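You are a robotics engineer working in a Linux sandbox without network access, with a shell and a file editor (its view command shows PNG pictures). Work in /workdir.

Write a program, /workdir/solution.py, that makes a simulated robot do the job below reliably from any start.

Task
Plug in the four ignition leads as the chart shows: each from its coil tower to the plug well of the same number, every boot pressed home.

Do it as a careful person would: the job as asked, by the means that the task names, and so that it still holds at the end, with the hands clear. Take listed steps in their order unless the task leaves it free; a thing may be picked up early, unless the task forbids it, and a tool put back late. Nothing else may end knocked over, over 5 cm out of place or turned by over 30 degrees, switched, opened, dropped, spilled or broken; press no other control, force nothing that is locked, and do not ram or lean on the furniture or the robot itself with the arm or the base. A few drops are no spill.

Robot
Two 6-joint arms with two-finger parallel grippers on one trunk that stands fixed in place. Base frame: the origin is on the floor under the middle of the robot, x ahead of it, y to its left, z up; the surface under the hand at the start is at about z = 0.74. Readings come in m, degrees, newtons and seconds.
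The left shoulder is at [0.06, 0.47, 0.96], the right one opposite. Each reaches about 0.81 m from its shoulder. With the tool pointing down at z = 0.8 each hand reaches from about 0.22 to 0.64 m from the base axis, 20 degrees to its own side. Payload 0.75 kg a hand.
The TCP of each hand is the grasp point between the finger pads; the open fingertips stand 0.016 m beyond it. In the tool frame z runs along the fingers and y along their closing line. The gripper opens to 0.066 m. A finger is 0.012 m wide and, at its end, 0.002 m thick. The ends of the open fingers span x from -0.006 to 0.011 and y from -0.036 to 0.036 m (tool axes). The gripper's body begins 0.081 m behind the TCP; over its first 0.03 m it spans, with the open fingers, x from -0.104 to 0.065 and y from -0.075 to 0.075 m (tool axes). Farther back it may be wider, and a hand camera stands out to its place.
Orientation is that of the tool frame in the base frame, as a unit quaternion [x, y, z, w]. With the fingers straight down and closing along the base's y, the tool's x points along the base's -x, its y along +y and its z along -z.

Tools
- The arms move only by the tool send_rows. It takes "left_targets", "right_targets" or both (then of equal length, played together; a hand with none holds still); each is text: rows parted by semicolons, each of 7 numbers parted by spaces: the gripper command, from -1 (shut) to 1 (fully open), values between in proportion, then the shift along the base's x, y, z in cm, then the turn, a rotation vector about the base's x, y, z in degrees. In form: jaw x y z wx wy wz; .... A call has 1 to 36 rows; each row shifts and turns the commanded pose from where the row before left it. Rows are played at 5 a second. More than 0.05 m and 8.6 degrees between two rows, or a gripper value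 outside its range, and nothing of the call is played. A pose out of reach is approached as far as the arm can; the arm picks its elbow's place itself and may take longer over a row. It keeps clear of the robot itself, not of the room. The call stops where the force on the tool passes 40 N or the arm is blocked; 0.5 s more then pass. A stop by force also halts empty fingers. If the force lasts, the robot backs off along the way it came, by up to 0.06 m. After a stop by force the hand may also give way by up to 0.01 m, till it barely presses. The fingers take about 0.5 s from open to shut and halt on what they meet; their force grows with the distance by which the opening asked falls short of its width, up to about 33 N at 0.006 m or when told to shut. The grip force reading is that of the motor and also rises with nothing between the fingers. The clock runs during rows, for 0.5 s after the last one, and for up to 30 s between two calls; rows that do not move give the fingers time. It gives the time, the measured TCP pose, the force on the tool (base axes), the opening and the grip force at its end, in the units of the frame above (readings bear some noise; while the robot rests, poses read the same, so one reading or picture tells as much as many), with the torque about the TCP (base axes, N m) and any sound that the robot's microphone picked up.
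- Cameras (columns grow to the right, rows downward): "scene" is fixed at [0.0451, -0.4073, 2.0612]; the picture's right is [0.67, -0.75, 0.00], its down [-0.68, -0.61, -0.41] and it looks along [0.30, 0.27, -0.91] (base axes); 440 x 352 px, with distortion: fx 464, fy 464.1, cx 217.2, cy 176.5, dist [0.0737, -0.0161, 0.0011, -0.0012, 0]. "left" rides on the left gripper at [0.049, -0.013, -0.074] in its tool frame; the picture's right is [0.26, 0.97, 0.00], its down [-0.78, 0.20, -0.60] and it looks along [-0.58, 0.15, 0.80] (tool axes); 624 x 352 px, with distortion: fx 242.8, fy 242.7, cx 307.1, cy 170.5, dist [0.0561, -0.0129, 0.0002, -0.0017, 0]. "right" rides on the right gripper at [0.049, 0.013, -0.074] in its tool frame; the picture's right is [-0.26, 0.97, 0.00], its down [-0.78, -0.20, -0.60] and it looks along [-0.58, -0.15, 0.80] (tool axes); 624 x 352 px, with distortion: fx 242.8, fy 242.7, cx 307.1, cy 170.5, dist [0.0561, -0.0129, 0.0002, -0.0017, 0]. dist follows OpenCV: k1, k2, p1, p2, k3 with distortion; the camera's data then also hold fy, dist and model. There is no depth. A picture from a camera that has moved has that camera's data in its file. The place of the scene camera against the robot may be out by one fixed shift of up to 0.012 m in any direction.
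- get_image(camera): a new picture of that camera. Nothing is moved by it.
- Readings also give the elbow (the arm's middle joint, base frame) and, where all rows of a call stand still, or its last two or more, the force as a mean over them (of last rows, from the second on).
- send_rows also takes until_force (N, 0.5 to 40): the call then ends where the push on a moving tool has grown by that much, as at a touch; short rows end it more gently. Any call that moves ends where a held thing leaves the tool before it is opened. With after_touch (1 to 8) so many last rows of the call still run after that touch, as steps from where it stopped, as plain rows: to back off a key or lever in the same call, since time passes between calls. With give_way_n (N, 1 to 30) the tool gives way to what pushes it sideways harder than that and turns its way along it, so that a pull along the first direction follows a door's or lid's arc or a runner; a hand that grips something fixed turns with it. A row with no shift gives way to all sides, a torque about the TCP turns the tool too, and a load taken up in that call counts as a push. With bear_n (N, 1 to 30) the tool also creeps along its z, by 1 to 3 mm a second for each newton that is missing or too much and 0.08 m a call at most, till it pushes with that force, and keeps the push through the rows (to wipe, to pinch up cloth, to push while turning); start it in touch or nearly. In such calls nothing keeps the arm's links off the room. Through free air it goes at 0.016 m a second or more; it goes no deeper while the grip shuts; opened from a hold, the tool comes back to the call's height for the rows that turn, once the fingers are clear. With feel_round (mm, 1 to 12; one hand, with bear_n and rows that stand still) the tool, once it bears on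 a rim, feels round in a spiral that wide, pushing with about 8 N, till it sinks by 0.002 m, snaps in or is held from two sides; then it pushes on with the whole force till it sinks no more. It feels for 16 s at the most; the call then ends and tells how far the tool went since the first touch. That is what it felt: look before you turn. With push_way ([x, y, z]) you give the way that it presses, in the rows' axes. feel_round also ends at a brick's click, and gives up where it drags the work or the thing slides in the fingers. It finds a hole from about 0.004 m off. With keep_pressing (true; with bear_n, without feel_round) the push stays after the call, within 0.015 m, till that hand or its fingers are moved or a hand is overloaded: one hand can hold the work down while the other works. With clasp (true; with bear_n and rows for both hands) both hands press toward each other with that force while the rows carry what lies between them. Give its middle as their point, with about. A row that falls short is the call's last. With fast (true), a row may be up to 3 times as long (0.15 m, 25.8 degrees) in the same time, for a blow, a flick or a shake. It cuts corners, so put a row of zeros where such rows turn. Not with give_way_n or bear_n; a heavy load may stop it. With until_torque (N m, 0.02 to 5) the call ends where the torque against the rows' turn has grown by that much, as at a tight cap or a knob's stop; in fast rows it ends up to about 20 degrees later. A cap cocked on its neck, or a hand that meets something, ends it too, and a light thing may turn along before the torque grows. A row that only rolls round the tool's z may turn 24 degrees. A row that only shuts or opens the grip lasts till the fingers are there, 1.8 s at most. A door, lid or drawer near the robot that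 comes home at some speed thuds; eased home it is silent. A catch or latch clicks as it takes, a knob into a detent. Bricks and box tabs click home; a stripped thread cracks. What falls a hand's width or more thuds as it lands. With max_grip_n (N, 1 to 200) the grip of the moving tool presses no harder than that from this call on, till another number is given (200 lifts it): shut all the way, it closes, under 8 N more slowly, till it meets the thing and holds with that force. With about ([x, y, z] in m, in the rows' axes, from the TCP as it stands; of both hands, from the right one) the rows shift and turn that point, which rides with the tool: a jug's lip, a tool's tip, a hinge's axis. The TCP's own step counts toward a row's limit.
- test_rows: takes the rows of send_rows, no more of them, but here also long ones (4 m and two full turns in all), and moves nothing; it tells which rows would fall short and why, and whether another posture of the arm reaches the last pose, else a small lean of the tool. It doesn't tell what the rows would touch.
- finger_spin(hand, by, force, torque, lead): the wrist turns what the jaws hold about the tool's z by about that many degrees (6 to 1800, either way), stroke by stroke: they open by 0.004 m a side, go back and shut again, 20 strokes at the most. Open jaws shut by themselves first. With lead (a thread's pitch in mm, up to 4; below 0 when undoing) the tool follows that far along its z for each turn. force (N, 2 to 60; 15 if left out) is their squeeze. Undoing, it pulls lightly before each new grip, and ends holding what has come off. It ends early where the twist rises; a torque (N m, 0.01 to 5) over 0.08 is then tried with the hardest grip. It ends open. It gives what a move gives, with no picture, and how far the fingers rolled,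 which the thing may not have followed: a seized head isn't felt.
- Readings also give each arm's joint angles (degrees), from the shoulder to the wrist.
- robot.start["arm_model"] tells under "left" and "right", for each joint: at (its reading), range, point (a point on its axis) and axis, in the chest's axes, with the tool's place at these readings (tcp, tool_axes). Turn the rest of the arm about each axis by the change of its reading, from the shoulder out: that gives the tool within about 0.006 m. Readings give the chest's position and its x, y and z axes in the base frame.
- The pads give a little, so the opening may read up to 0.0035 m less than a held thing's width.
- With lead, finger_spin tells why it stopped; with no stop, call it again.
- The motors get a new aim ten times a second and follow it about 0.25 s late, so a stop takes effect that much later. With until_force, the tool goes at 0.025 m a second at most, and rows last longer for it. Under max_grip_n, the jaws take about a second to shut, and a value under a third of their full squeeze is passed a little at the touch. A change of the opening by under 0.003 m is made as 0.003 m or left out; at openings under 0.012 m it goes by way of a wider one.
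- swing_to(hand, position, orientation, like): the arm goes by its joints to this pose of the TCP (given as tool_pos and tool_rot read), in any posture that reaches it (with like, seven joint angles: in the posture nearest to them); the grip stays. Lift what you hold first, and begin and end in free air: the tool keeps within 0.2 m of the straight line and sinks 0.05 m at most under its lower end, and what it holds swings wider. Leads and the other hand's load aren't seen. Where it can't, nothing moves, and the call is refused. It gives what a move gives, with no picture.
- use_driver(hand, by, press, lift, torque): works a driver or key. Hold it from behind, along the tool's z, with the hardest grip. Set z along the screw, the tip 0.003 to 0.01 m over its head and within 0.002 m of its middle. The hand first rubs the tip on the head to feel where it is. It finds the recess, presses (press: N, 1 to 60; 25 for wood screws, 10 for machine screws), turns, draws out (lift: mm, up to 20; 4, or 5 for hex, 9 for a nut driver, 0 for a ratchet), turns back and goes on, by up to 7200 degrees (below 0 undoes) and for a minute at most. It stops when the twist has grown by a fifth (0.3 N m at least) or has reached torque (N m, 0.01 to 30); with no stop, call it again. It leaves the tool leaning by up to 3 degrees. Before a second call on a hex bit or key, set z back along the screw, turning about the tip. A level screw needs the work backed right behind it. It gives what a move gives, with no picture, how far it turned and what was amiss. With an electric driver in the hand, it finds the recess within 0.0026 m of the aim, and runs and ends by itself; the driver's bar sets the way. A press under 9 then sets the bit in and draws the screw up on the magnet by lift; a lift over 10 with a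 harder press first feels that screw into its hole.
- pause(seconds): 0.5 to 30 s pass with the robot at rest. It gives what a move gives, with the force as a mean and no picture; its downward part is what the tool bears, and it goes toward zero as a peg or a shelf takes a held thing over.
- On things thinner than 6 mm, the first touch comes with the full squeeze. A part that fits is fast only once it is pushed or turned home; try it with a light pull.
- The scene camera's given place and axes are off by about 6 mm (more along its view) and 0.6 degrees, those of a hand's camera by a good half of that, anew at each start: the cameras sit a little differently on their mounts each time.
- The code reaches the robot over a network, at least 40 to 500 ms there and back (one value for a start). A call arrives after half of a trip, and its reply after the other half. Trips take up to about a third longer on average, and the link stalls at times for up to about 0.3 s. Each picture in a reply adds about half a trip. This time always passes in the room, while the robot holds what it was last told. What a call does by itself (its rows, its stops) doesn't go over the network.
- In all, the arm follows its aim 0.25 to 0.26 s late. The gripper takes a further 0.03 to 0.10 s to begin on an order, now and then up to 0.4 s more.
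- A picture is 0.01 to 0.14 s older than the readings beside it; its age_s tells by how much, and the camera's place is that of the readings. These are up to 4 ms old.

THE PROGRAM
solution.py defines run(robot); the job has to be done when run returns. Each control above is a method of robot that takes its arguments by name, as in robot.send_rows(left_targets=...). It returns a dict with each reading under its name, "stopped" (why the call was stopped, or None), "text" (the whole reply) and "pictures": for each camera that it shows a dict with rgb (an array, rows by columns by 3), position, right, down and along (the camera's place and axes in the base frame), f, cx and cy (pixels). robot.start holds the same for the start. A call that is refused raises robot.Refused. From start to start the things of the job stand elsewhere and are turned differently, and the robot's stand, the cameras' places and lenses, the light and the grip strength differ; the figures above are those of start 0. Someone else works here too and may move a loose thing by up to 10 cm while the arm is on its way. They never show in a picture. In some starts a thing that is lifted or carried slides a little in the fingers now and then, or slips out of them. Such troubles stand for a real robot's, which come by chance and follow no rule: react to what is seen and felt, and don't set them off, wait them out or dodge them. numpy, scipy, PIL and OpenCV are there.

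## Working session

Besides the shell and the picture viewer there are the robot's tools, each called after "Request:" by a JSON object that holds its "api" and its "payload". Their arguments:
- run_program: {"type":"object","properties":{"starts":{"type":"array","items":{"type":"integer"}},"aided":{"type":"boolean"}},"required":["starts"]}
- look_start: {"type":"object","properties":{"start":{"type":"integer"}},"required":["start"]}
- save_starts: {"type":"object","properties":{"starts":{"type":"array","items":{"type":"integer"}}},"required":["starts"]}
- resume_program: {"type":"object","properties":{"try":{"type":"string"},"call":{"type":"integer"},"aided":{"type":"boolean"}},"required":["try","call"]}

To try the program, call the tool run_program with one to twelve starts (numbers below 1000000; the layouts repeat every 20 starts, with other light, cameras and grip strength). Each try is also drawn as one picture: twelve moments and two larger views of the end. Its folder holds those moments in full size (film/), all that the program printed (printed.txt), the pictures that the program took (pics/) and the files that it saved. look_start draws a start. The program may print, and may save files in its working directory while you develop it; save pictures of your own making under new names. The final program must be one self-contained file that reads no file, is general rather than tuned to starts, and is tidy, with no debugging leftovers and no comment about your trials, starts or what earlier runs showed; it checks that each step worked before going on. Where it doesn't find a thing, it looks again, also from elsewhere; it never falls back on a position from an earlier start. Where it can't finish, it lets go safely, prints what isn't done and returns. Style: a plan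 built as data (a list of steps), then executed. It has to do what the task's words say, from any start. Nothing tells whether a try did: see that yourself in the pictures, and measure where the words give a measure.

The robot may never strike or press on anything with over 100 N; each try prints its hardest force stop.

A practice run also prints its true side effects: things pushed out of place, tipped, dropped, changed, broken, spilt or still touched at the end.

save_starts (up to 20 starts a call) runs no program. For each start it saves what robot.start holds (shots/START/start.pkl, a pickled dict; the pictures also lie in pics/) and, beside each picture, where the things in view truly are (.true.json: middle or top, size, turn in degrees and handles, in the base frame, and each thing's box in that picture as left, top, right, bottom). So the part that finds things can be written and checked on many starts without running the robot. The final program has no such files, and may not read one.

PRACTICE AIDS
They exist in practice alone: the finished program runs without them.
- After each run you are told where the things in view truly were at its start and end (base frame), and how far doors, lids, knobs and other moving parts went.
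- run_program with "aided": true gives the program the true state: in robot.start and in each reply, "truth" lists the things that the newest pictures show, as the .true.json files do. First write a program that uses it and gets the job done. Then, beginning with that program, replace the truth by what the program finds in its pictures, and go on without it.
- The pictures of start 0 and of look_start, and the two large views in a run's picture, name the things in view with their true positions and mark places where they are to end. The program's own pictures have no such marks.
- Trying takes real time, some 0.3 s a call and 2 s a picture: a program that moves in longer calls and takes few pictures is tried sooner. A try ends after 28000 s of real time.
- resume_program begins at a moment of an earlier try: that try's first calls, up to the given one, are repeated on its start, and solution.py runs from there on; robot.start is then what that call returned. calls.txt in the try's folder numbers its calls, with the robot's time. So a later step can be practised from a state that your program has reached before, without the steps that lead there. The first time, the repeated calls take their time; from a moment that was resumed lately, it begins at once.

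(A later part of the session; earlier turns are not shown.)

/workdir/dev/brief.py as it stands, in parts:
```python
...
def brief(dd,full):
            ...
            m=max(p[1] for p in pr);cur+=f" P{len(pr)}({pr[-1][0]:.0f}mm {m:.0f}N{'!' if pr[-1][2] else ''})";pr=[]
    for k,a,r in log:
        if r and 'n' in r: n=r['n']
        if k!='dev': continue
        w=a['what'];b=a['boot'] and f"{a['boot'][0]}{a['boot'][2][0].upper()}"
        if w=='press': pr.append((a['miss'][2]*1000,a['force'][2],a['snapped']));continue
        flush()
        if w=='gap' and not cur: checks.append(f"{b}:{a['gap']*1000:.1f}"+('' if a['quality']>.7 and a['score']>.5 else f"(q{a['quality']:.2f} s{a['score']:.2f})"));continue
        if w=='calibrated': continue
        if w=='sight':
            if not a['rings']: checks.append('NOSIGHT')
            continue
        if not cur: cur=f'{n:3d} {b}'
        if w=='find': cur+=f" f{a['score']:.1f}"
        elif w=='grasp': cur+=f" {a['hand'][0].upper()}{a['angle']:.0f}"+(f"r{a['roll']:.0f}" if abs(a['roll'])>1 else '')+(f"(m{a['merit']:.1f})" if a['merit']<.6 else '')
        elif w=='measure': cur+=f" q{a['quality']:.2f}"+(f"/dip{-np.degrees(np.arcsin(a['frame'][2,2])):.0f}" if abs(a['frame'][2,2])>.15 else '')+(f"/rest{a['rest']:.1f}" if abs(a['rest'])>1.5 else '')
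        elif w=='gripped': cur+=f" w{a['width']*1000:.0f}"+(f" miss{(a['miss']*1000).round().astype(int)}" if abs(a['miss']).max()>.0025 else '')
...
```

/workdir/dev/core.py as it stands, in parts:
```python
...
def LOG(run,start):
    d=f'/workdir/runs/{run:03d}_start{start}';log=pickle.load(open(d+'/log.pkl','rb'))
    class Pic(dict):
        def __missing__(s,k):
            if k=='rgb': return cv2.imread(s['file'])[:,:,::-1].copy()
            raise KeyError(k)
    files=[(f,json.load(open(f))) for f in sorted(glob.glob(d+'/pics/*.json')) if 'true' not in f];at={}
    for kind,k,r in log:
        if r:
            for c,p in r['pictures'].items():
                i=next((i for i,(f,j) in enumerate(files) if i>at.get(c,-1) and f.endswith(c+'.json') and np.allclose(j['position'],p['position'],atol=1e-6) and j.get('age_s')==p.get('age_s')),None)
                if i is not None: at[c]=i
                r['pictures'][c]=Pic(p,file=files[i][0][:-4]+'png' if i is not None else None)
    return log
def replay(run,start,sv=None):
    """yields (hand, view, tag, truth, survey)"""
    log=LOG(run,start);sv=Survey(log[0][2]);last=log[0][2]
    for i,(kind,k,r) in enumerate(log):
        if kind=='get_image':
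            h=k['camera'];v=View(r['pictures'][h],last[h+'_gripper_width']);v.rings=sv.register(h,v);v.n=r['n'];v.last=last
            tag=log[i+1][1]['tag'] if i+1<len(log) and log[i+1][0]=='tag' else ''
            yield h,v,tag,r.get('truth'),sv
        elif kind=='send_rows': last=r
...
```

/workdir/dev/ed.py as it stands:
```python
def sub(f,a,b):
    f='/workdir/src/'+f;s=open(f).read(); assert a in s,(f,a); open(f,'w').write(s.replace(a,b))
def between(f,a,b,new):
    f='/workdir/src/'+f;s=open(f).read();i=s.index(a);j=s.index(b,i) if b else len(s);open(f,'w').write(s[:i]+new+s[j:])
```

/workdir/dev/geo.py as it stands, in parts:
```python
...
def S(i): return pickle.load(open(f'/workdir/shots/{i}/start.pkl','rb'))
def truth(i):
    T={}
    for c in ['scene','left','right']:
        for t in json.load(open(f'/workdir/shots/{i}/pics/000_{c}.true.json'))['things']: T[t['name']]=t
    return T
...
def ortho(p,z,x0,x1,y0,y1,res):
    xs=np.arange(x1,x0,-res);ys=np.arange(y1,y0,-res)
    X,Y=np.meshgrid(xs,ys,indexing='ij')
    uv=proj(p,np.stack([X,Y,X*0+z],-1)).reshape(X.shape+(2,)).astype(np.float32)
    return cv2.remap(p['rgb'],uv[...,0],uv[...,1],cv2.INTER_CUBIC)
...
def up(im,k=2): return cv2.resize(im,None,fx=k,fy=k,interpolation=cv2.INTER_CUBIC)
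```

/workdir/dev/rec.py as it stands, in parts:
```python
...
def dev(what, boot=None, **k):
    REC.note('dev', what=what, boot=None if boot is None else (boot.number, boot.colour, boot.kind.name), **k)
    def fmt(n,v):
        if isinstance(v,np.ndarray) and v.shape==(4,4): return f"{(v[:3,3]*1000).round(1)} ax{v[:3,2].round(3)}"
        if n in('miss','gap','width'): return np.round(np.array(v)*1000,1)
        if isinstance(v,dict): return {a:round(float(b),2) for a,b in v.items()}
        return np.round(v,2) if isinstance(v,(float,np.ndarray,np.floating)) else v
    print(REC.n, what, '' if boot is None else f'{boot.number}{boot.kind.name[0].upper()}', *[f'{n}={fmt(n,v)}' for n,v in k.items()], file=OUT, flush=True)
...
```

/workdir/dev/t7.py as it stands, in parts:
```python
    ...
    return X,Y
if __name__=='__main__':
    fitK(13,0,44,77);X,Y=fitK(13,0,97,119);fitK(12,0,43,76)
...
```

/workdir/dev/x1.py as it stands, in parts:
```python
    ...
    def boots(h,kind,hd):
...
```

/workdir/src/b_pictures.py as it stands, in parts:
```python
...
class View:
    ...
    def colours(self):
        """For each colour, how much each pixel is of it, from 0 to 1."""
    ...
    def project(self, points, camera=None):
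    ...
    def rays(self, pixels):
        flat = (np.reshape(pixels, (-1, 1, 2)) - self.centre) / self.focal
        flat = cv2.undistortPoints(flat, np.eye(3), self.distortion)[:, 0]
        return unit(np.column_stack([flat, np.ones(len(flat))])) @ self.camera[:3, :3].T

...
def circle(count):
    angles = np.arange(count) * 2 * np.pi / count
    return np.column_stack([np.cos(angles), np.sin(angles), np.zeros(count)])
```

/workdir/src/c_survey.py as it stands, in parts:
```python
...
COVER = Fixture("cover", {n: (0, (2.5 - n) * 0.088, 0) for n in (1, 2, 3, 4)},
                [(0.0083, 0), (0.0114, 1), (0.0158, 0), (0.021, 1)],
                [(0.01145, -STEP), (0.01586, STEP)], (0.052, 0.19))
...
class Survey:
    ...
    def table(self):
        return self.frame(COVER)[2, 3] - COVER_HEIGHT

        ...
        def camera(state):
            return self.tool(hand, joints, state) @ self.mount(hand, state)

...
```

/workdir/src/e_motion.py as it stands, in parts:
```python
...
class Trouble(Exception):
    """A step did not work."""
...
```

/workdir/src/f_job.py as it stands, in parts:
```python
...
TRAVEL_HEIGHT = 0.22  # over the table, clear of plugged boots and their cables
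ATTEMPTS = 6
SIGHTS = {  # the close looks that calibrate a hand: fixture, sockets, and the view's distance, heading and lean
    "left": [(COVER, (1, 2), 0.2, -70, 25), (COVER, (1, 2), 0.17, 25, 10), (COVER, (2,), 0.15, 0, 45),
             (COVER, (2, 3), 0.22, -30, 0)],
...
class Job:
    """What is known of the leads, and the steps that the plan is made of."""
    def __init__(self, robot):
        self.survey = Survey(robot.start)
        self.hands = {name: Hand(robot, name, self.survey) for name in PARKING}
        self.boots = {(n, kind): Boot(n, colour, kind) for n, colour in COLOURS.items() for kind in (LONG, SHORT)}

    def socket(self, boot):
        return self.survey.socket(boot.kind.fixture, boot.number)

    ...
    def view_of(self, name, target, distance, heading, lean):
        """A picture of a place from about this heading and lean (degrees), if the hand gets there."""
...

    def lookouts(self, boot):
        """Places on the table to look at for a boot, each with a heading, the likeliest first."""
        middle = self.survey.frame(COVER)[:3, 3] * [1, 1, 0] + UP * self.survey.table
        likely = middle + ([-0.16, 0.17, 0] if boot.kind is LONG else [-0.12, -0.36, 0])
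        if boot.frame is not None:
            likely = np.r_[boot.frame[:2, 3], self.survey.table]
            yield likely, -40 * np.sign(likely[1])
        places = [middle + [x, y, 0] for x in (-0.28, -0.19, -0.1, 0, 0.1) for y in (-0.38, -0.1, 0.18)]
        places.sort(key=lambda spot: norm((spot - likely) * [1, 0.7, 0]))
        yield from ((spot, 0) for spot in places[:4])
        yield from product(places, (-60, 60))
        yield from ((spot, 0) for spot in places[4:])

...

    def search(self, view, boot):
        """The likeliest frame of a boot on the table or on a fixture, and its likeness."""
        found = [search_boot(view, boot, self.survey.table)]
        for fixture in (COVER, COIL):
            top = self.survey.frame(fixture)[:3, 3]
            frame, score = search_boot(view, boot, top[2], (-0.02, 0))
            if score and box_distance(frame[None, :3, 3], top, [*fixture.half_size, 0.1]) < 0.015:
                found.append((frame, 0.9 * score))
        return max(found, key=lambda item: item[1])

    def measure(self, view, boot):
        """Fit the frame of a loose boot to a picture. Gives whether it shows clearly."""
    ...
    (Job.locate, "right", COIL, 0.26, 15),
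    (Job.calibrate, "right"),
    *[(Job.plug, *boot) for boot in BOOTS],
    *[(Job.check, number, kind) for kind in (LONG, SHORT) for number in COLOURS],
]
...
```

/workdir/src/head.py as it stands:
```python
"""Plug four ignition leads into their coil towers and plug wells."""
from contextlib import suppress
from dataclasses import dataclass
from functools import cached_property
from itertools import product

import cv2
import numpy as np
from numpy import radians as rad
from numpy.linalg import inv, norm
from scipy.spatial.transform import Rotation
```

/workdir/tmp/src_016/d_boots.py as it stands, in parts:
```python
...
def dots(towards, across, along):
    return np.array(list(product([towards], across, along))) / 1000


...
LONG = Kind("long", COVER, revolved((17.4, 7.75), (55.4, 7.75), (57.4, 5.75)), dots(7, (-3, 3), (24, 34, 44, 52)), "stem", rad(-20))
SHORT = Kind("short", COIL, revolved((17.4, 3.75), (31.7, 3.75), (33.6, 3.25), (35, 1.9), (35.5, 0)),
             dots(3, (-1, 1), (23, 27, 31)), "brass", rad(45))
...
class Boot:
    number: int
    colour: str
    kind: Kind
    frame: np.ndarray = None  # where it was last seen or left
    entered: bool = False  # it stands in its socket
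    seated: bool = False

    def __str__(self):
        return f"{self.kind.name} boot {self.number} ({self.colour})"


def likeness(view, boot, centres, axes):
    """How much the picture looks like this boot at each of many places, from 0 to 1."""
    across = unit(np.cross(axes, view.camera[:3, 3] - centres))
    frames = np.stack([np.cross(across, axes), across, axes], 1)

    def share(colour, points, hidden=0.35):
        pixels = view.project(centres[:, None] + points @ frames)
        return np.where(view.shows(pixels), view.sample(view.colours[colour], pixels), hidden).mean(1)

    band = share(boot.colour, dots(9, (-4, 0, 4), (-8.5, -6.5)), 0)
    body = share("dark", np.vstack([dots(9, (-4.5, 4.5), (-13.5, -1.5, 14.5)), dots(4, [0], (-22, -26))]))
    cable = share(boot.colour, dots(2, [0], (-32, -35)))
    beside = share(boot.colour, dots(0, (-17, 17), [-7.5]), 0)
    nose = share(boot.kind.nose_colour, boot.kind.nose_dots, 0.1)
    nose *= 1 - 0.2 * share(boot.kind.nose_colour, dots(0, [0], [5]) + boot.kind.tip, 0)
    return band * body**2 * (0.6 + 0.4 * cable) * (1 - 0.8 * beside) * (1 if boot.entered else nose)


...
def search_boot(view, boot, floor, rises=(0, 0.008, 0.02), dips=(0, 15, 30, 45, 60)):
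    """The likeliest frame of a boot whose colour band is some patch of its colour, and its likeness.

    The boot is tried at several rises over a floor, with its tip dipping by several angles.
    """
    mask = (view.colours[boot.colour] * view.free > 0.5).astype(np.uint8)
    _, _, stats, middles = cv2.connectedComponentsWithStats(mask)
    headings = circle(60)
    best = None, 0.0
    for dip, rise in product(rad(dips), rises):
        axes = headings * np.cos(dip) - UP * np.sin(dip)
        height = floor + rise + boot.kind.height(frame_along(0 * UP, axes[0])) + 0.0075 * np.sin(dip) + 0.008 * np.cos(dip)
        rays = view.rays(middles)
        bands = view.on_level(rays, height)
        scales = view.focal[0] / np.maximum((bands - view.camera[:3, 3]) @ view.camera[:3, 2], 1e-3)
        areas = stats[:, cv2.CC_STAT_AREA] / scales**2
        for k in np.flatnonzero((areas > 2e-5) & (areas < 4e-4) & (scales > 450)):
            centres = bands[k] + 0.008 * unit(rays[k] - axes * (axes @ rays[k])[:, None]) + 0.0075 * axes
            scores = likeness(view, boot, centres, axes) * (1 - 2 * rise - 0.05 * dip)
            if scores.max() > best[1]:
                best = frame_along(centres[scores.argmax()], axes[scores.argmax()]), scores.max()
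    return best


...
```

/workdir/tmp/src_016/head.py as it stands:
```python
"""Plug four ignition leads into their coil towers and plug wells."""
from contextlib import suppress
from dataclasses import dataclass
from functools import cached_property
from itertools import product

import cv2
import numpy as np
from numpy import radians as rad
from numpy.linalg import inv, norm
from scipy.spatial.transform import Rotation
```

View /workdir/runs/017_start10/film.png

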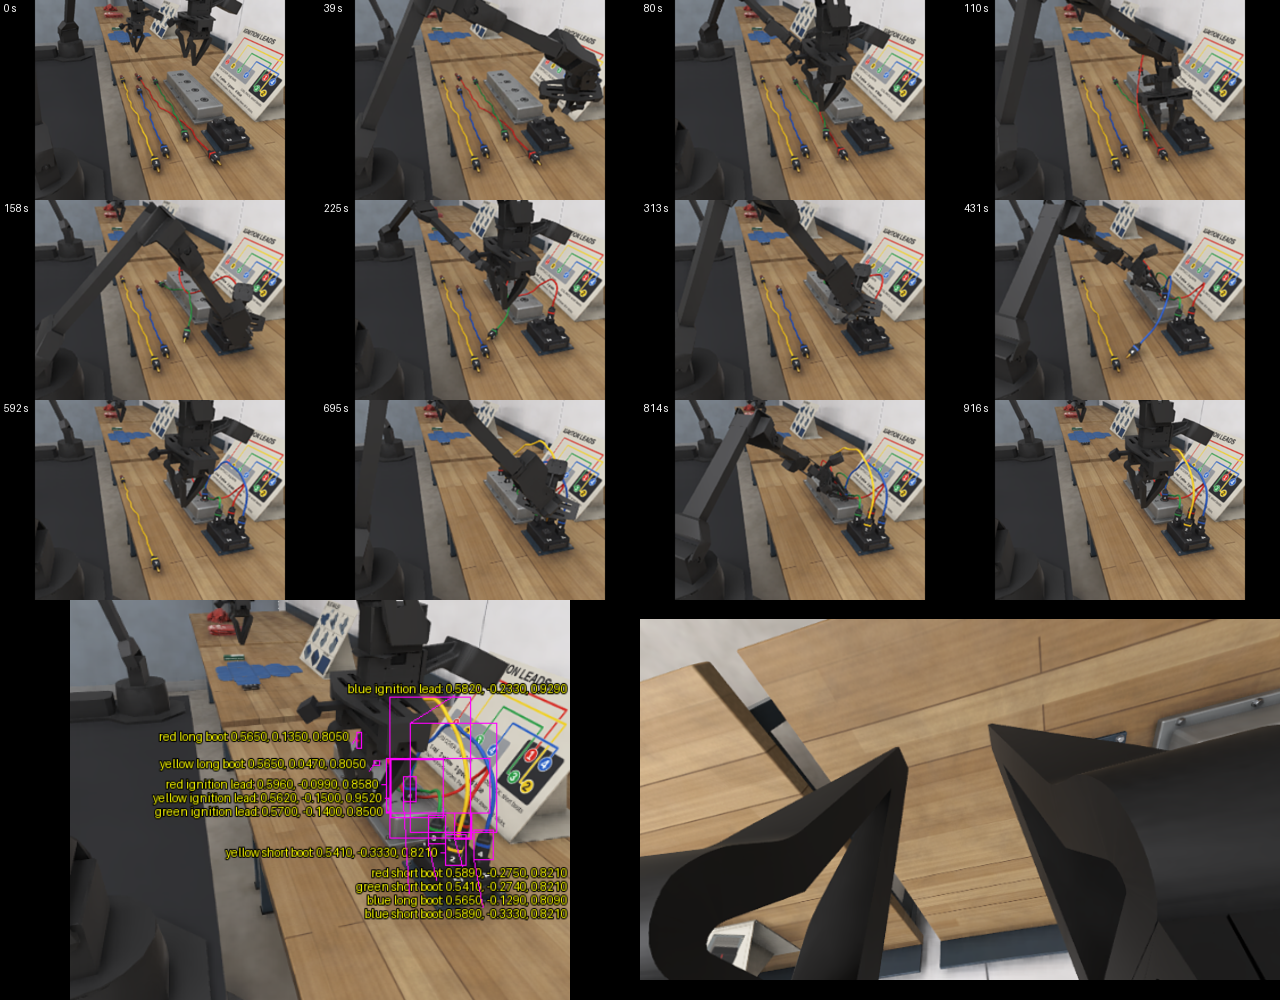

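View /workdir/runs/017_start11/film.png

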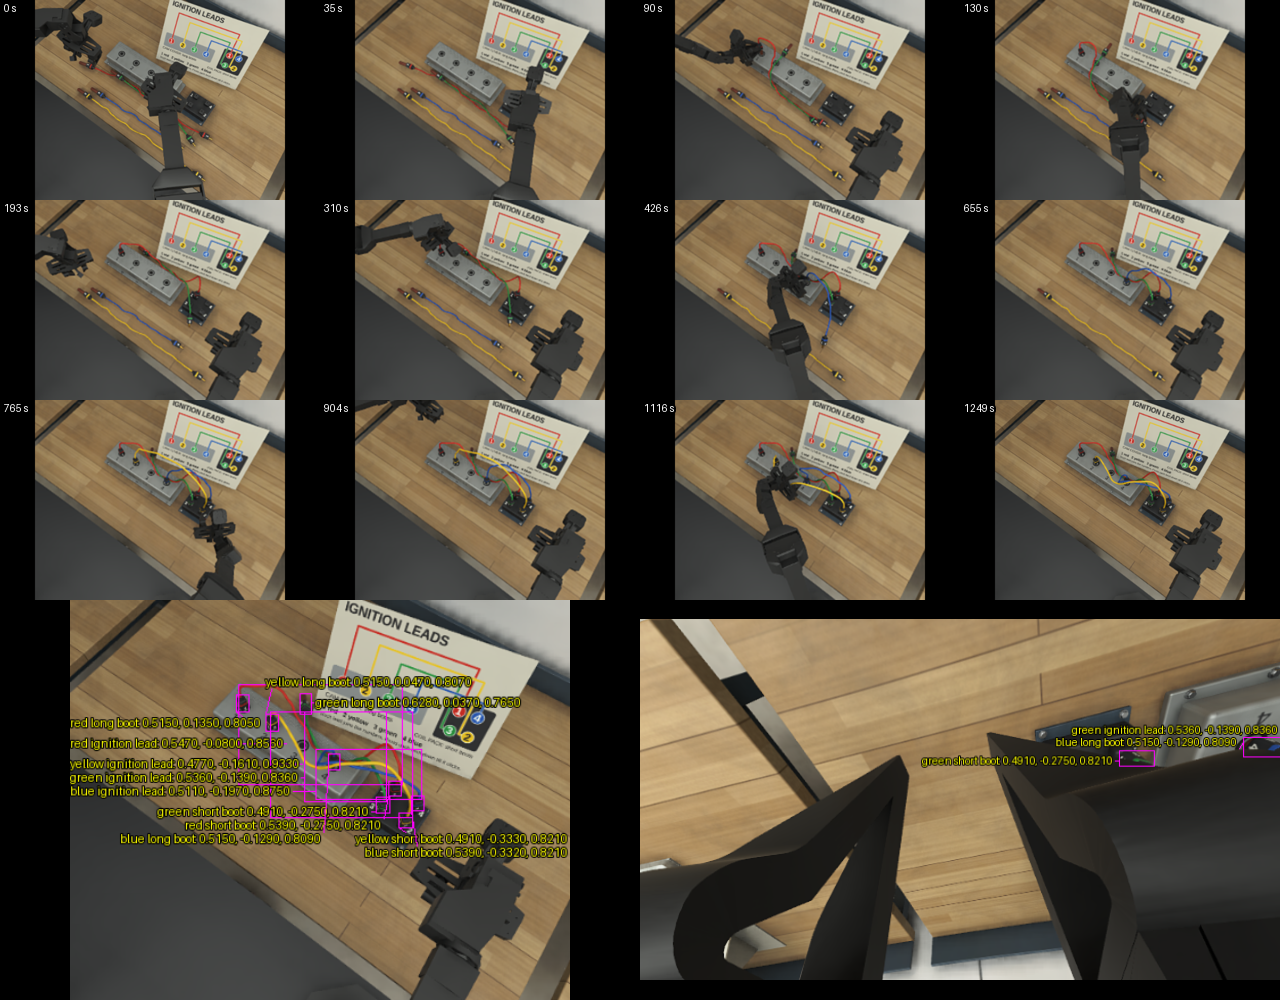

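```bash
cd /workdir/dev && cat > pics.py <<'E'
# pics.py RUN START n1,n2,... [cols] -> tmp/p.png : pictures taken at (or just before) these calls
from core import *
import sys
def pictures(run,start):
    return [(r['n'],k['camera'],r['pictures'][k['camera']]) for kind,k,r in LOG(run,start) if kind=='get_image']
if __name__=='__main__':
    ims=[]
    for spec in sys.argv[1:]:
        run,start,ns=spec.split(':');P=pictures(int(run),int(start))
        for n in ns.split(','):
            m,c,p=[x for x in P if x[0]<=int(n)][-1];im=p['rgb'].copy();cv2.putText(im,f'{start}:{m}{c[0]}',(4,16),0,.55,(255,0,255),2);ims.append(im)
    while len(ims)%2: ims.append(ims[0]*0)
    cv2.imwrite('/workdir/tmp/p.png',np.vstack([np.hstack(ims[i:i+2]) for i in range(0,len(ims),2)])[:,:,::-1])
E
grep -n "gap 4L" ../runs/017_start10/dev.txt | head -4 | cut -c1-60; grep -n "gap 4L" ../runs/017_start11/dev.txt | head -3| cut -c1-60; python pics.py 17:10:290,318 17:11:262,290
```

```text
177:320 gap 4L score=1.0 quality=0.91 gap=8.9
179:322 gap 4L score=0.9700000286102295 quality=0.87 gap=9.2
196:348 gap 4L score=1.0 quality=0.86 gap=6.9
198:350 gap 4L score=0.9900000095367432 quality=0.88 gap=7.5
159:290 gap 4L score=1.0 quality=0.91 gap=4.1
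161:292 gap 4L score=0.9900000095367432 quality=0.83 gap=4.6
178:318 gap 4L score=0.9800000190734863 quality=0.88 gap=3.7
```

View /workdir/tmp/p.png

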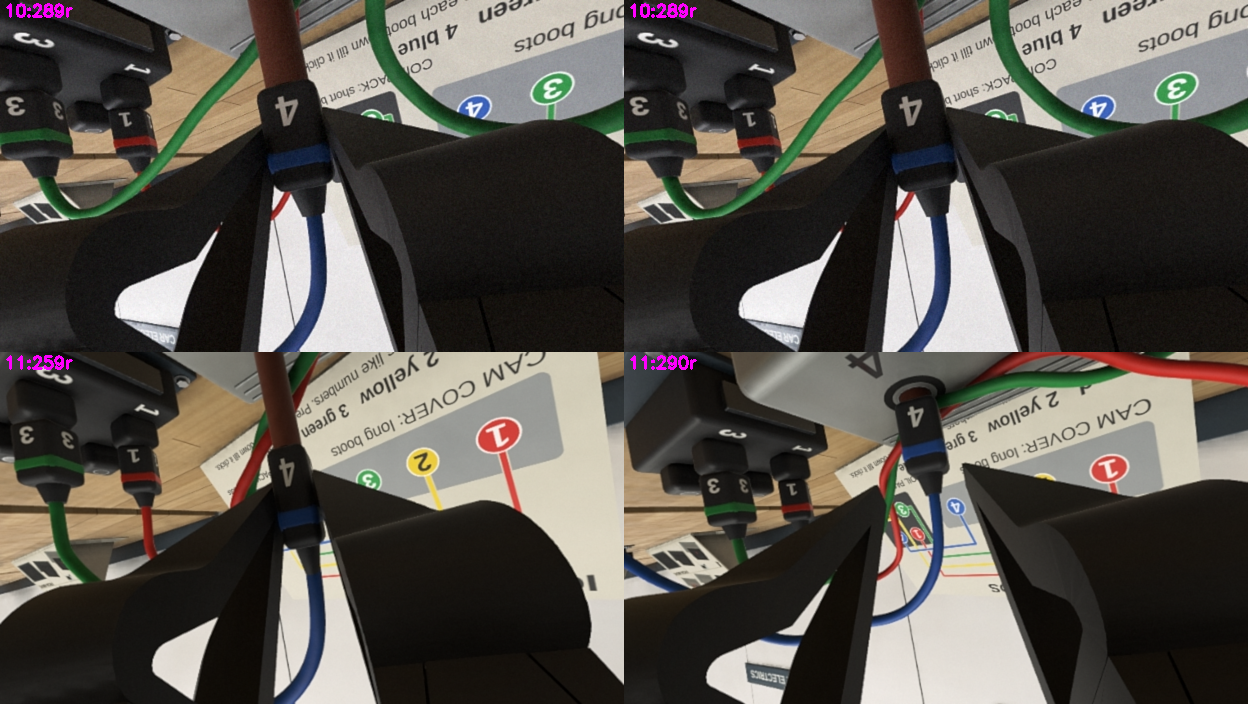

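```bash
cd /workdir/dev && python - <<'E'
from geo import *
print({k:v for k,v in truth(10)['green ignition lead'].items()})
ims=[]
for s in range(20):
    im=ortho(S(s)['pictures']['scene'],.745,.22,.53,-.53,.53,.0025).copy()
    im=np.clip(im*(150/np.median(im)),0,255).astype(np.uint8)
    cv2.putText(im,str(s),(2,14),0,.55,(255,0,255),2);ims.append(im)
ims.append(ims[0]*0)
cv2.imwrite('../tmp/p.png',np.vstack([np.hstack(ims[i:i+3]) for i in range(0,21,3)])[:,:,::-1])
E
```

```text
{'name': 'green ignition lead', 'centre': [0.451, -0.03, 0.747], 'corners': [[0.439, -0.23, 0.752], [0.439, -0.23, 0.752], [0.454, 0.17, 0.75], [0.454, 0.17, 0.75]], 'top_z': 0.753, 'box': [365, -17, 535, 27]}
```

View /workdir/tmp/p.png

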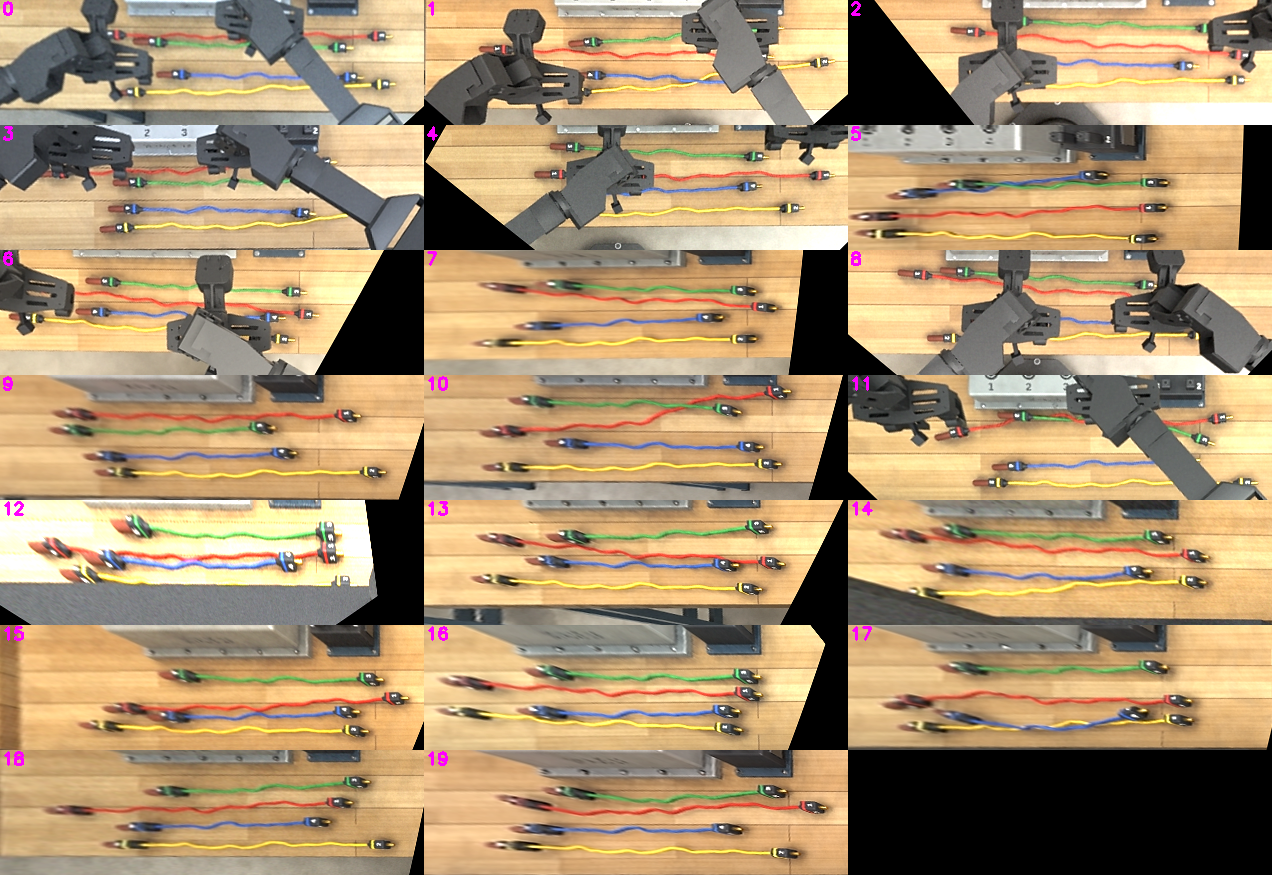

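```bash
cd /workdir/dev && cat > stops.py <<'E'
from core import *
import sys
for spec in sys.argv[1:]:
    run,start=spec.split(':');last=None;what=''
    for kind,k,r in pickle.load(open(f'/workdir/runs/{int(run):03d}_start{start}/log.pkl','rb')):
        if kind=='dev': what=k['what']
        if kind=='send_rows':
            h=list(k)[0].split('_')[0]
            if (r['stopped'] or 'out of reach' in r['text']) and what!='press':
                ax=Rotation.from_quat(r[h+'_tool_rot']).as_matrix()
                print(start,r['n'],what,h,np.round(last[h+'_tool_pos'],2),'->',np.round(r[h+'_tool_pos'],2),'z',ax[:,2].round(1),'F',np.round(r[h+'_contact_force']),np.round(r[h+'_joint angles']).astype(int)[[0,1,3,4,5,6]],(r['stopped'] or 'reach')[11:18],'/',len(k[h+'_targets'].split(';')))
            last=r
E
python stops.py 17:5 17:11; grep -n "2S" ../runs/017_start5/dev.txt | head -14 | cut -c1-130; python pics.py 17:5:402,404,408,410,412,425
```

```text
5 445 unseen left [0.51 0.2  0.92] -> [0.38 0.02 0.95] z [ 0.1  0.2 -1. ] F [-1.  1.  2.] [ 58  60  13 -12 112 116]  / 11
5 462 measure left [0.5  0.18 0.9 ] -> [0.45 0.17 0.95] z [ 0.  0. -1.] F [-3. -1. -4.] [38 30 68 -1 83 73] row 6 ( / 13
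5 465 done left [0.45 0.16 1.01] -> [0.43 0.16 0.98] z [-0.1  0.  -1. ] F [-4.  1. -6.] [39 29 64  1 91 59] row 4 ( / 14
5 466 done left [0.43 0.16 0.98] -> [0.39 0.16 0.97] z [-0.   0.1 -1. ] F [ 2. -1. -8.] [44 23 76  0 84 57] row 5 ( / 12
5 467 done left [0.39 0.16 0.97] -> [0.38 0.16 0.96] z [-0.  0. -1.] F [ 4. -6. -9.] [45 19 83 -1 78 53] row 4 ( / 9
5 468 done left [0.38 0.16 0.96] -> [0.38 0.17 0.96] z [ 0. -0. -1.] F [ 1.  1. -5.] [44 16 89 -1 73 49] row 4 ( / 8
5 469 done left [0.38 0.17 0.96] -> [0.36 0.15 0.95] z [ 0.2  0.1 -1. ] F [ 4.  3. -2.] [ 52  16  91 -12  71  70] row 6 ( / 9
5 470 done left [0.36 0.15 0.95] -> [0.36 0.17 0.97] z [ 0.2  0.  -1. ] F [ 4. -4. -6.] [ 50  11  94 -10  69  56] row 4 ( / 14
5 471 done left [0.36 0.17 0.97] -> [0.36 0.17 0.96] z [ 0.2  0.  -1. ] F [ 7. -4. -5.] [ 50  10  97 -11  66  66] row 4 ( / 12
5 476 unseen left [0.57 0.15 0.88] -> [0.36 0.24 0.96] z [ 0.1  0.1 -1. ] F [ 4. -3. -6.] [ 43   4 105 -10  68  95] row 18  / 21
5 477 unseen left [0.36 0.24 0.96] -> [0.38 0.25 0.96] z [ 0.1 -0.  -1. ] F [ 4. -4. -5.] [ 35   3 107  -2  63  46] row 9 ( / 19
5 498 find left [0.41 0.11 0.94] -> [ 0.36 -0.07  0.92] z [ 0.2 -0.1 -1. ] F [ 2. -1. -3.] [63 57 26 -6 87  6] row 12  / 14
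5 499 find left [ 0.36 -0.07  0.92] -> [ 0.36 -0.04  0.96] z [ 0.2  0.  -1. ] F [ 3.  3. -1.] [ 62  58  14 -10 103  46]  / 21
11 149 grasp right [ 0.32 -0.46  1.02] -> [ 0.51 -0.06  0.92] z [-0.   0.2 -1. ] F [-2. -1.  1.] [ 39  63  13  11  97 136]  / 19
11 177 grasp left [0.59 0.1  0.86] -> [0.53 0.14 0.92] z [ 0.   0.1 -1. ] F [-3.  3.  2.] [ 37  62  14  -7 106 -50]  / 17
11 190 find left [0.56 0.13 0.93] -> [0.55 0.13 0.92] z [ 0.1 -0.1 -1. ] F [ 5. -4.  3.] [ 34  65   8   1 102 -11] row 3 ( / 10
11 191 find left [0.55 0.13 0.92] -> [0.55 0.17 0.93] z [ 0.  0. -1.] F [ 20. -12.   9.] [ 32  64   7  -2 109   7] row 7 ( / 10
11 192 find left [0.55 0.17 0.93] -> [0.57 0.39 1.05] z [-0.1 -0.  -1. ] F [17. -3.  8.] [  9  52   8   2 125   3] row 15  / 15
11 591 grasp right [ 0.33 -0.47  1.03] -> [ 0.54 -0.14  0.96] z [-0.   0.2 -1. ] F [-6. -4. -0.] [  31   58   16   11  102 -142]  / 35
11 594 done right [ 0.53 -0.15  0.98] -> [ 0.52 -0.1   0.96] z [ 0.1  0.  -1. ] F [-4. -3.  0.] [ 39  59  14  -2 103 -70]  / 30
11 603 grasp right [ 0.33 -0.47  1.02] -> [ 0.53 -0.09  0.92] z [-0.1  0.2 -1. ] F [-2. -2.  1.] [  34   63   13   14   99 -162]  / 35
11 606 done right [ 0.52 -0.11  0.95] -> [ 0.5  -0.08  0.94] z [-0.   0.1 -1. ] F [ 2.  1. -0.] [  40   60   15    4  103 -108]  / 33
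11 614 grasp left [0.59 0.07 0.88] -> [0.53 0.11 0.91] z [ 0.2  0.2 -1. ] F [ 6. -5. -2.] [ 42  63  16 -14 101 -78]  / 20
11 616 TROUBLE left [0.53 0.11 0.91] -> [0.51 0.12 0.95] z [ 0.1  0.2 -1. ] F [ 0.  1. -2.] [ 43  59  15 -15 108 -78]  / 5
11 618 done right [ 0.33 -0.47  1.03] -> [0.47 0.01 0.97] z [ 0.7 -0.2 -0.7] F [-2. -3.  1.] [ 63  64  13 -44  92  69]  / 23
11 627 grasp right [ 0.33 -0.47  1.03] -> [ 0.54 -0.14  0.96] z [-0.1  0.2 -1. ] F [-7. -4. -1.] [  30   57   17   12  102 -143]  / 35
11 630 done right [ 0.53 -0.16  0.98] -> [ 0.52 -0.09  0.95] z [ 0.1  0.  -1. ] F [-0. -0.  2.] [ 41  60  13  -4 102 -56]  / 30
11 636 find left [0.56 0.2  0.96] -> [0.58 0.11 0.93] z [ 0.2 -0.2 -1. ] F [ 8. -5. -2.] [35 60 16  0 88 -4]  / 11
11 646 grasp right [ 0.33 -0.47  1.02] -> [ 0.54 -0.11  0.92] z [-0.1  0.2 -1. ] F [-2. -5.  2.] [  33   63   14   14   99 -162]  / 35
11 649 done right [ 0.52 -0.12  0.95] -> [ 0.51 -0.08  0.94] z [ 0.   0.1 -1. ] F [-1. -4.  2.] [ 41  61  13   1 103 -94]  / 33
11 666 unseen right [ 0.32 -0.46  1.02] -> [ 0.53 -0.14  0.98] z [ 0.2 -0.2 -1. ] F [-4. -4. -0.] [ 40  57  15 -16 106  54]  / 16
11 672 find left [0.6  0.23 0.97] -> [0.55 0.16 0.97] z [ 0.2  0.2 -1. ] F [-4.  3.  1.] [ 36  58  15 -13 105  37]  / 19
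11 676 find right [ 0.51 -0.13  0.96] -> [ 0.49 -0.12  0.92] z [-0.   0.2 -1. ] F [-4. -1.  0.] [36 40 56  8 80 -2] row 19  / 21
11 677 find right [ 0.49 -0.12  0.92] -> [ 0.47 -0.12  0.93] z [-0.1  0.1 -1. ] F [-8. -5.  0.] [37 40 54  8 86  5] row 5 ( / 16
11 679 TROUBLE right [ 0.48 -0.13  0.93] -> [ 0.48 -0.13  0.95] z [-0.1  0.1 -1. ] F [-4. -0. -9.] [36 44 43  8 96 17] row 6 ( / 6
11 833 done right [ 0.48 -0.12  0.87] -> [ 0.48 -0.23  0.94] z [ 0.6  0.2 -0.8] F [-1.  3.  1.] [ 35   9 109 -21  29  46] row 12  / 14
11 836 gap right [ 0.5  -0.29  0.91] -> [ 0.46 -0.26  0.93] z [ 0.4 -0.  -0.9] F [-3.  1. -5.] [ 34  10 107 -24  44  52] row 7 ( / 13
11 837 gap right [ 0.46 -0.26  0.93] -> [ 0.44 -0.3   0.95] z [ 0.6 -0.2 -0.8] F [-5. -3. -1.] [ 37   4 116 -42  46  84] row 7 ( / 8
220:400 find 2S score=0.07 spot=[0.27 0.37 0.74] frame=[507.5 187.5 816.8] ax[ 0.882 -0.393 -0.259]
221:402 find 2S score=0.0 spot=[0.23 0.33 0.74] frame=None
222:404 find 2S score=0.0 spot=[0.32 0.33 0.74] frame=None
223:406 find 2S score=0.0 spot=[0.41 0.33 0.74] frame=None
224:408 find 2S score=0.07 spot=[0.23 0.05 0.74] frame=[609.1 232.3 778. ] ax[ 0.672  0.219 -0.707]
225:410 find 2S score=0.0 spot=[0.23 0.33 0.74] frame=None
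226:412 find 2S score=0.0 spot=[0.23 0.33 0.74] frame=None
227:414 find 2S score=0.1 spot=[0.32 0.33 0.74] frame=[490.9 205.  836.7] ax[ 0.612 -0.354 -0.707]
228:416 unseen 2S score=0.0
229:418 find 2S score=0.0 spot=[0.32 0.33 0.74] frame=None
230:420 find 2S score=0.13 spot=[0.41 0.33 0.74] frame=[495.  204.1 837. ] ax[ 0.473 -0.525 -0.707]
231:422 unseen 2S score=0.0
232:424 find 2S score=0.05 spot=[0.41 0.33 0.74] frame=[167.7 615.  777.9] ax[-0.354  0.612 -0.707]
233:426 find 2S score=0.19 spot=[0.23 0.05 0.74] frame=[531.5 207.3 809.6] ax[ 0.861  0.091 -0.5  ]
```

View /workdir/tmp/p.png

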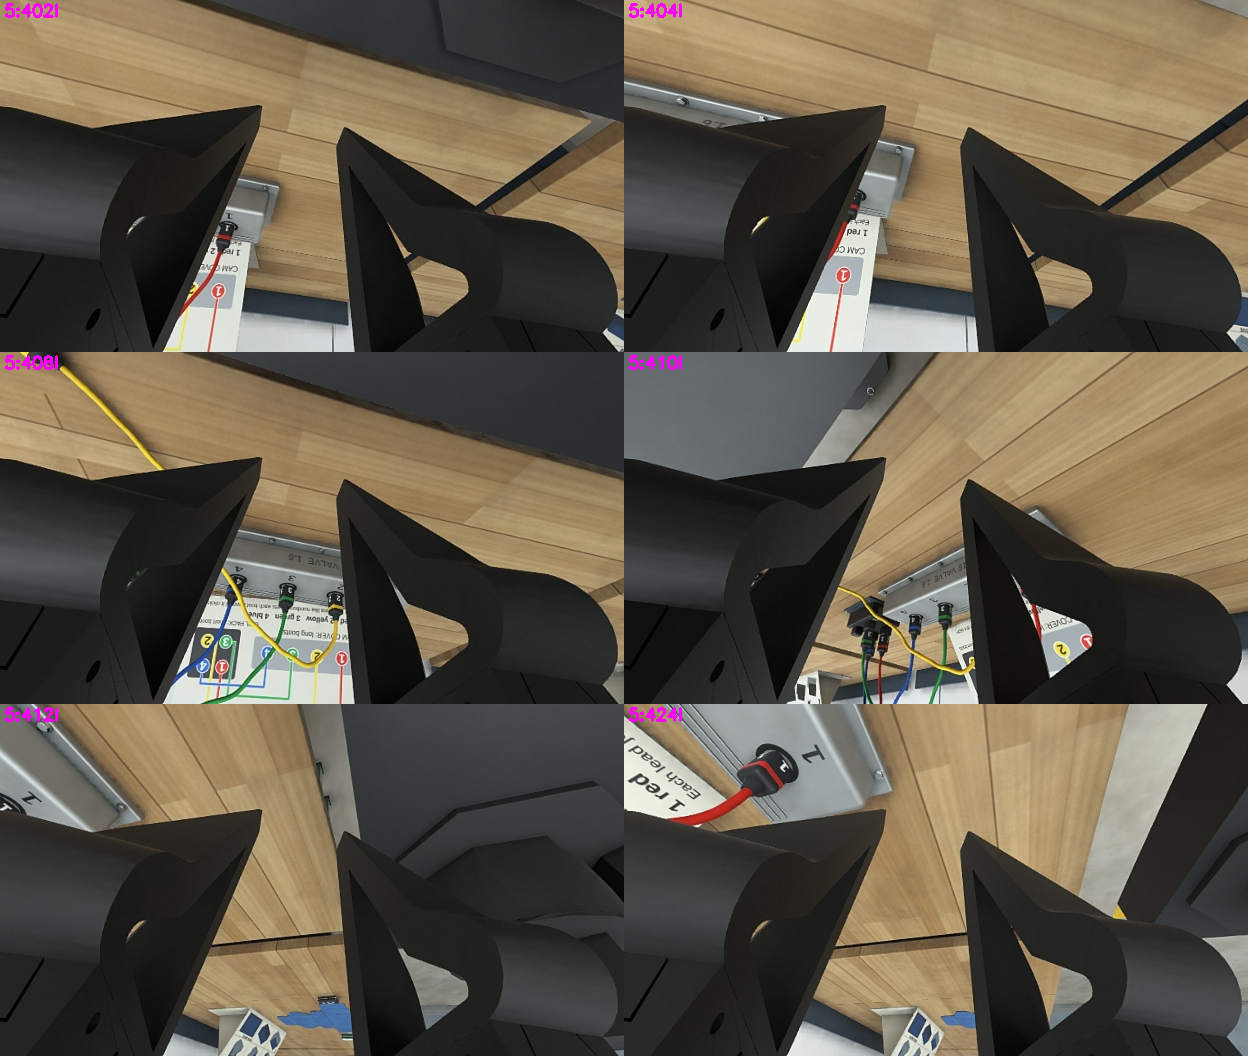

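```bash
cd /workdir/dev && python - <<'E'
from core import *
for run,starts in((16,(0,1,2,3)),(17,(4,5,6,7))):
  for s in starts:
    T=truth(s);out={}
    for kind,k,r in pickle.load(open(f'/workdir/runs/{run:03d}_start{s}/log.pkl','rb')):
        if kind=='dev' and k['what']=='measure' and k['quality']>.7 and k['boot'][2]=='short' and k['boot'][0] not in out:
            f=k['frame'];t=T[k['boot'][1]+' short boot']['centre']
            out[k['boot'][0]]=f"{k['boot'][0]}: {t[0]*100:.0f},{t[1]*100:.0f} > {f[0,3]*100:.0f},{f[1,3]*100:.0f} h{np.degrees(np.arctan2(f[1,2],f[0,2])):.0f}"
    print(s,' | '.join(out.values()))
E
```

```text
0 1: 45,-42 > 47,-30 h-95 | 3: 42,-32 > 46,-25 h-175 | 4: 35,-35 > 41,-34 h-162 | 2: 33,-43 > 33,-37 h-117
1 1: 40,-31 > 38,-29 h-109 | 3: 47,-34 > 47,-28 h-167 | 4: 34,-32 > 36,-33 h-154 | 2: 38,-46 > 36,-40 h-110
2 1: 38,-43 > 37,-36 h-108 | 3: 45,-35 > 44,-33 h-127 | 4: 36,-30 > 36,-32 h-162 | 2: 32,-42 > 30,-37 h-122
3 1: 42,-28 > 40,-23 h-97 | 3: 38,-27 > 38,-23 h-131 | 4: 30,-23 > 30,-22 h-143 | 2: 31,-40 > 30,-29 h-116
4 1: 39,-45 > 38,-36 h-107 | 3: 44,-29 > 43,-32 h-156 | 4: 36,-27 > 36,-31 h-169 | 2: 31,-38 > 27,-34 h-135
5 1: 33,-25 > 31,-20 h-110 | 3: 40,-26 > 38,-14 h-158 | 4: 42,-11 > 39,-18 h-180 | 2: 26,-23 > 23,-19 h-148
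6 1: 36,-22 > 35,-19 h-117 | 3: 42,-19 > 40,-17 h-133 | 4: 35,-14 > 35,-15 h-177 | 2: 30,-16 > 28,-14 h-148
7 1: 39,-32 > 38,-25 h-110 | 3: 43,-26 > 46,-18 h-168 | 4: 37,-18 > 36,-20 h-179 | 2: 31,-26 > 29,-23 h-142
```

```bash
cd /workdir/dev && python - <<'E'
from core import *
log=LOG(17,5);finds={}
n=0
for kind,k,r in log:
    if r and 'n' in r:n=r['n']
    if kind=='dev' and k['what']=='find': finds[n]=k
b=Boot(2,'yellow',SHORT);ims=[]
for h,v,tag,tr,sv in replay(17,5):
    if v.n in finds and v.n<=430:
        f,s=search_boot(v,b,sv.table,[0],[0])
        f2,s2=search_boot(v,Boot(2,'yellow',LONG),sv.table,[0],[0])
        if s>.1:
            print(v.n,round(s,2),f[:3,3].round(3),f[:3,2].round(2),'long',round(s2,2))
            u=v.project(f[:3,3]).astype(int);x=np.clip(u[0]-50,0,524);y=np.clip(u[1]-40,0,272)
            c=np.hstack([v.rgb[y:y+80,x:x+100]]+[np.repeat(v.colours[k][y:y+80,x:x+100,None],3,2)*255 for k in('brass','stem','dark')])
            ims.append(up(c.astype(np.uint8),3))
    if v.n>430:break
cv2.imwrite('../tmp/p.png',np.vstack(ims)[:,:,::-1])
E
```

```text
23 0.32 [0.271 0.369 0.752] [-0. -1.  0.] long 1.0
360 0.26 [0.27  0.369 0.752] [-0. -1.  0.] long 0.9
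```

View /workdir/tmp/p.png

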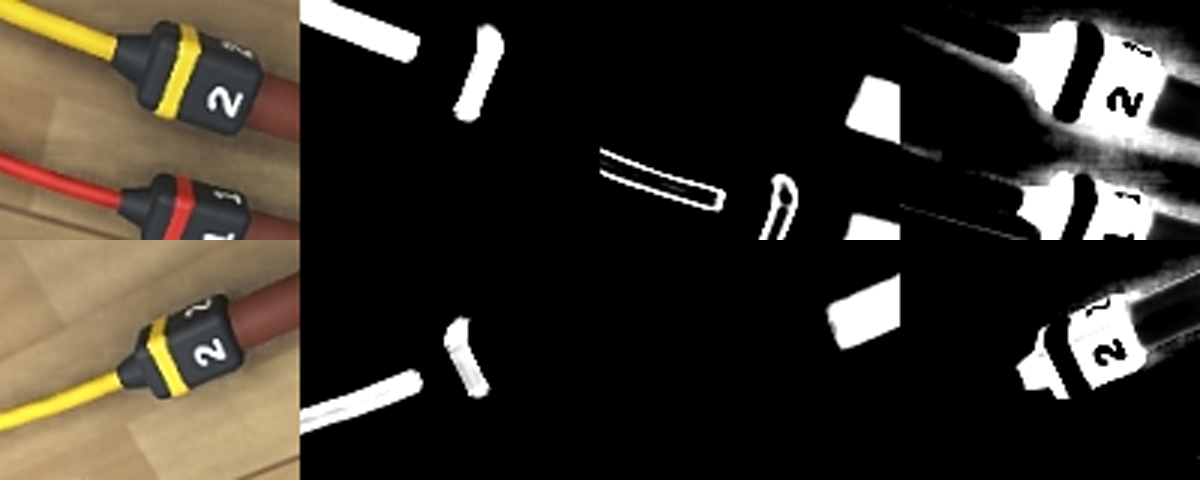

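```bash
cd /workdir/dev && python - <<'E'
from ed import *
sub('d_boots.py','''    nose = share(boot.kind.nose_colour, boot.kind.nose_dots, 0.1)
''','''    backwards = share("stem", dots(5, (-4, 0, 4), (-37, -43)), 0)
    nose = share(boot.kind.nose_colour, boot.kind.nose_dots, 0.1) * (1 - backwards**2)
''')
sub('d_boots.py','''    frame: np.ndarray = None  # where it was last seen or left
''','''    partner: "Boot" = None  # at the lead's other end
    frame: np.ndarray = None  # where it was last seen or left
''')
sub('d_boots.py','''    headings = circle(60)
    best = None, 0.0
''','''    rays, headings, best = view.rays(middles), circle(60), (None, 0.0)
    if boot.partner.entered:
        stats[norm(np.cross(rays, boot.partner.frame[:3, 3] - view.camera[:3, 3]), axis=1) < 0.025] = 0
''')
sub('d_boots.py','''        rays = view.rays(middles)
        bands''','''        bands''')
sub('f_job.py','''for kind in (LONG, SHORT)}
''','''for kind in (LONG, SHORT)}
        for (number, kind), boot in self.boots.items():
            boot.partner = self.boots[number, SHORT if kind is LONG else LONG]
''')
between('f_job.py','    def lookouts(self, boot):','    def search(self','''    def places(self, rows):
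        """Places on the table along the fixtures, in rows that lie so far behind the cover."""
        x, y, _ = self.survey.frame(COVER)[:3, 3]
        return [np.array([x + dx, y + dy, self.survey.table]) for dy in (-0.38, -0.1, 0.18) for dx in rows]

    def look_down(self, spot, heading):
        """A wide picture of a place on the table. The loose boots in it are noted."""
        view = self.view_of("left" if spot[1] > 0 else "right", spot, 0.29, heading, 10)
        for boot in self.boots.values():
            if view and not boot.entered:
                frame, score = search_boot(view, boot, self.survey.table, [0], [0])
                boot.frame = frame if score > 0.4 else boot.frame
        return view

    def scan(self):
        """Look over the leads to see which lies across which."""
        for spot in self.places(LEAD_ROWS):
            view = self.look_down(spot, 0)
            dev("scan", None, spot=spot, ok=view is not None)

    def lookouts(self, boot):
        """Places on the table to look at for a boot, each with a heading, the likeliest first."""
        near, far = self.places(LEAD_ROWS), self.places((0, 0.1))
        if boot.frame is not None:
            last = np.r_[boot.frame[:2, 3], self.survey.table]
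            yield from ((last, heading) for heading in (0, -50, 50))
        near.sort(key=lambda spot: norm(spot - self.socket(boot)))
        yield from ((spot, 0) for spot in near + far)
        yield from product(near + far, (-55, 55))

    def find(self, boot):
        """Look over the table till a loose boot shows, and make sure of it from near by."""
        for spot, heading in self.lookouts(boot):
            view = self.look_down(spot, heading)
            frame, score = self.search(view, boot) if view else (None, 0)
            dev("find", boot, score=score, spot=spot, frame=frame)
            if score > 0.1:
                towards = np.degrees(np.arctan2(*(frame - view.camera)[1::-1, 3]))
                view = self.view_of("left" if frame[1, 3] > 0 else "right", frame[:3, 3], 0.18, np.clip(towards, -70, 70), 5)
                if view and self.measure(view, boot):
                    return
        raise Trouble(f"the {boot} is nowhere to be seen")

''')
sub('f_job.py','''ATTEMPTS = 6
''','''ATTEMPTS = 6
LEAD_ROWS = (-0.1, -0.19, -0.28)  # the strip of table before the cover
''')
sub('f_job.py','''    (Job.calibrate, "right"),
''','''    (Job.calibrate, "right"),
    (Job.scan,),
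''')
s=open('brief.py').read()
s=s.replace("if w=='calibrated': continue","if w in('calibrated','scan'): continue")
open('brief.py','w').write(s)
E
cd .. && echo 'PLAN=PLAN[:5]' > dev/only_scan.py && ./build.sh dev/rec.py dev/only_scan.py
```

```text
1306 solution.py
```

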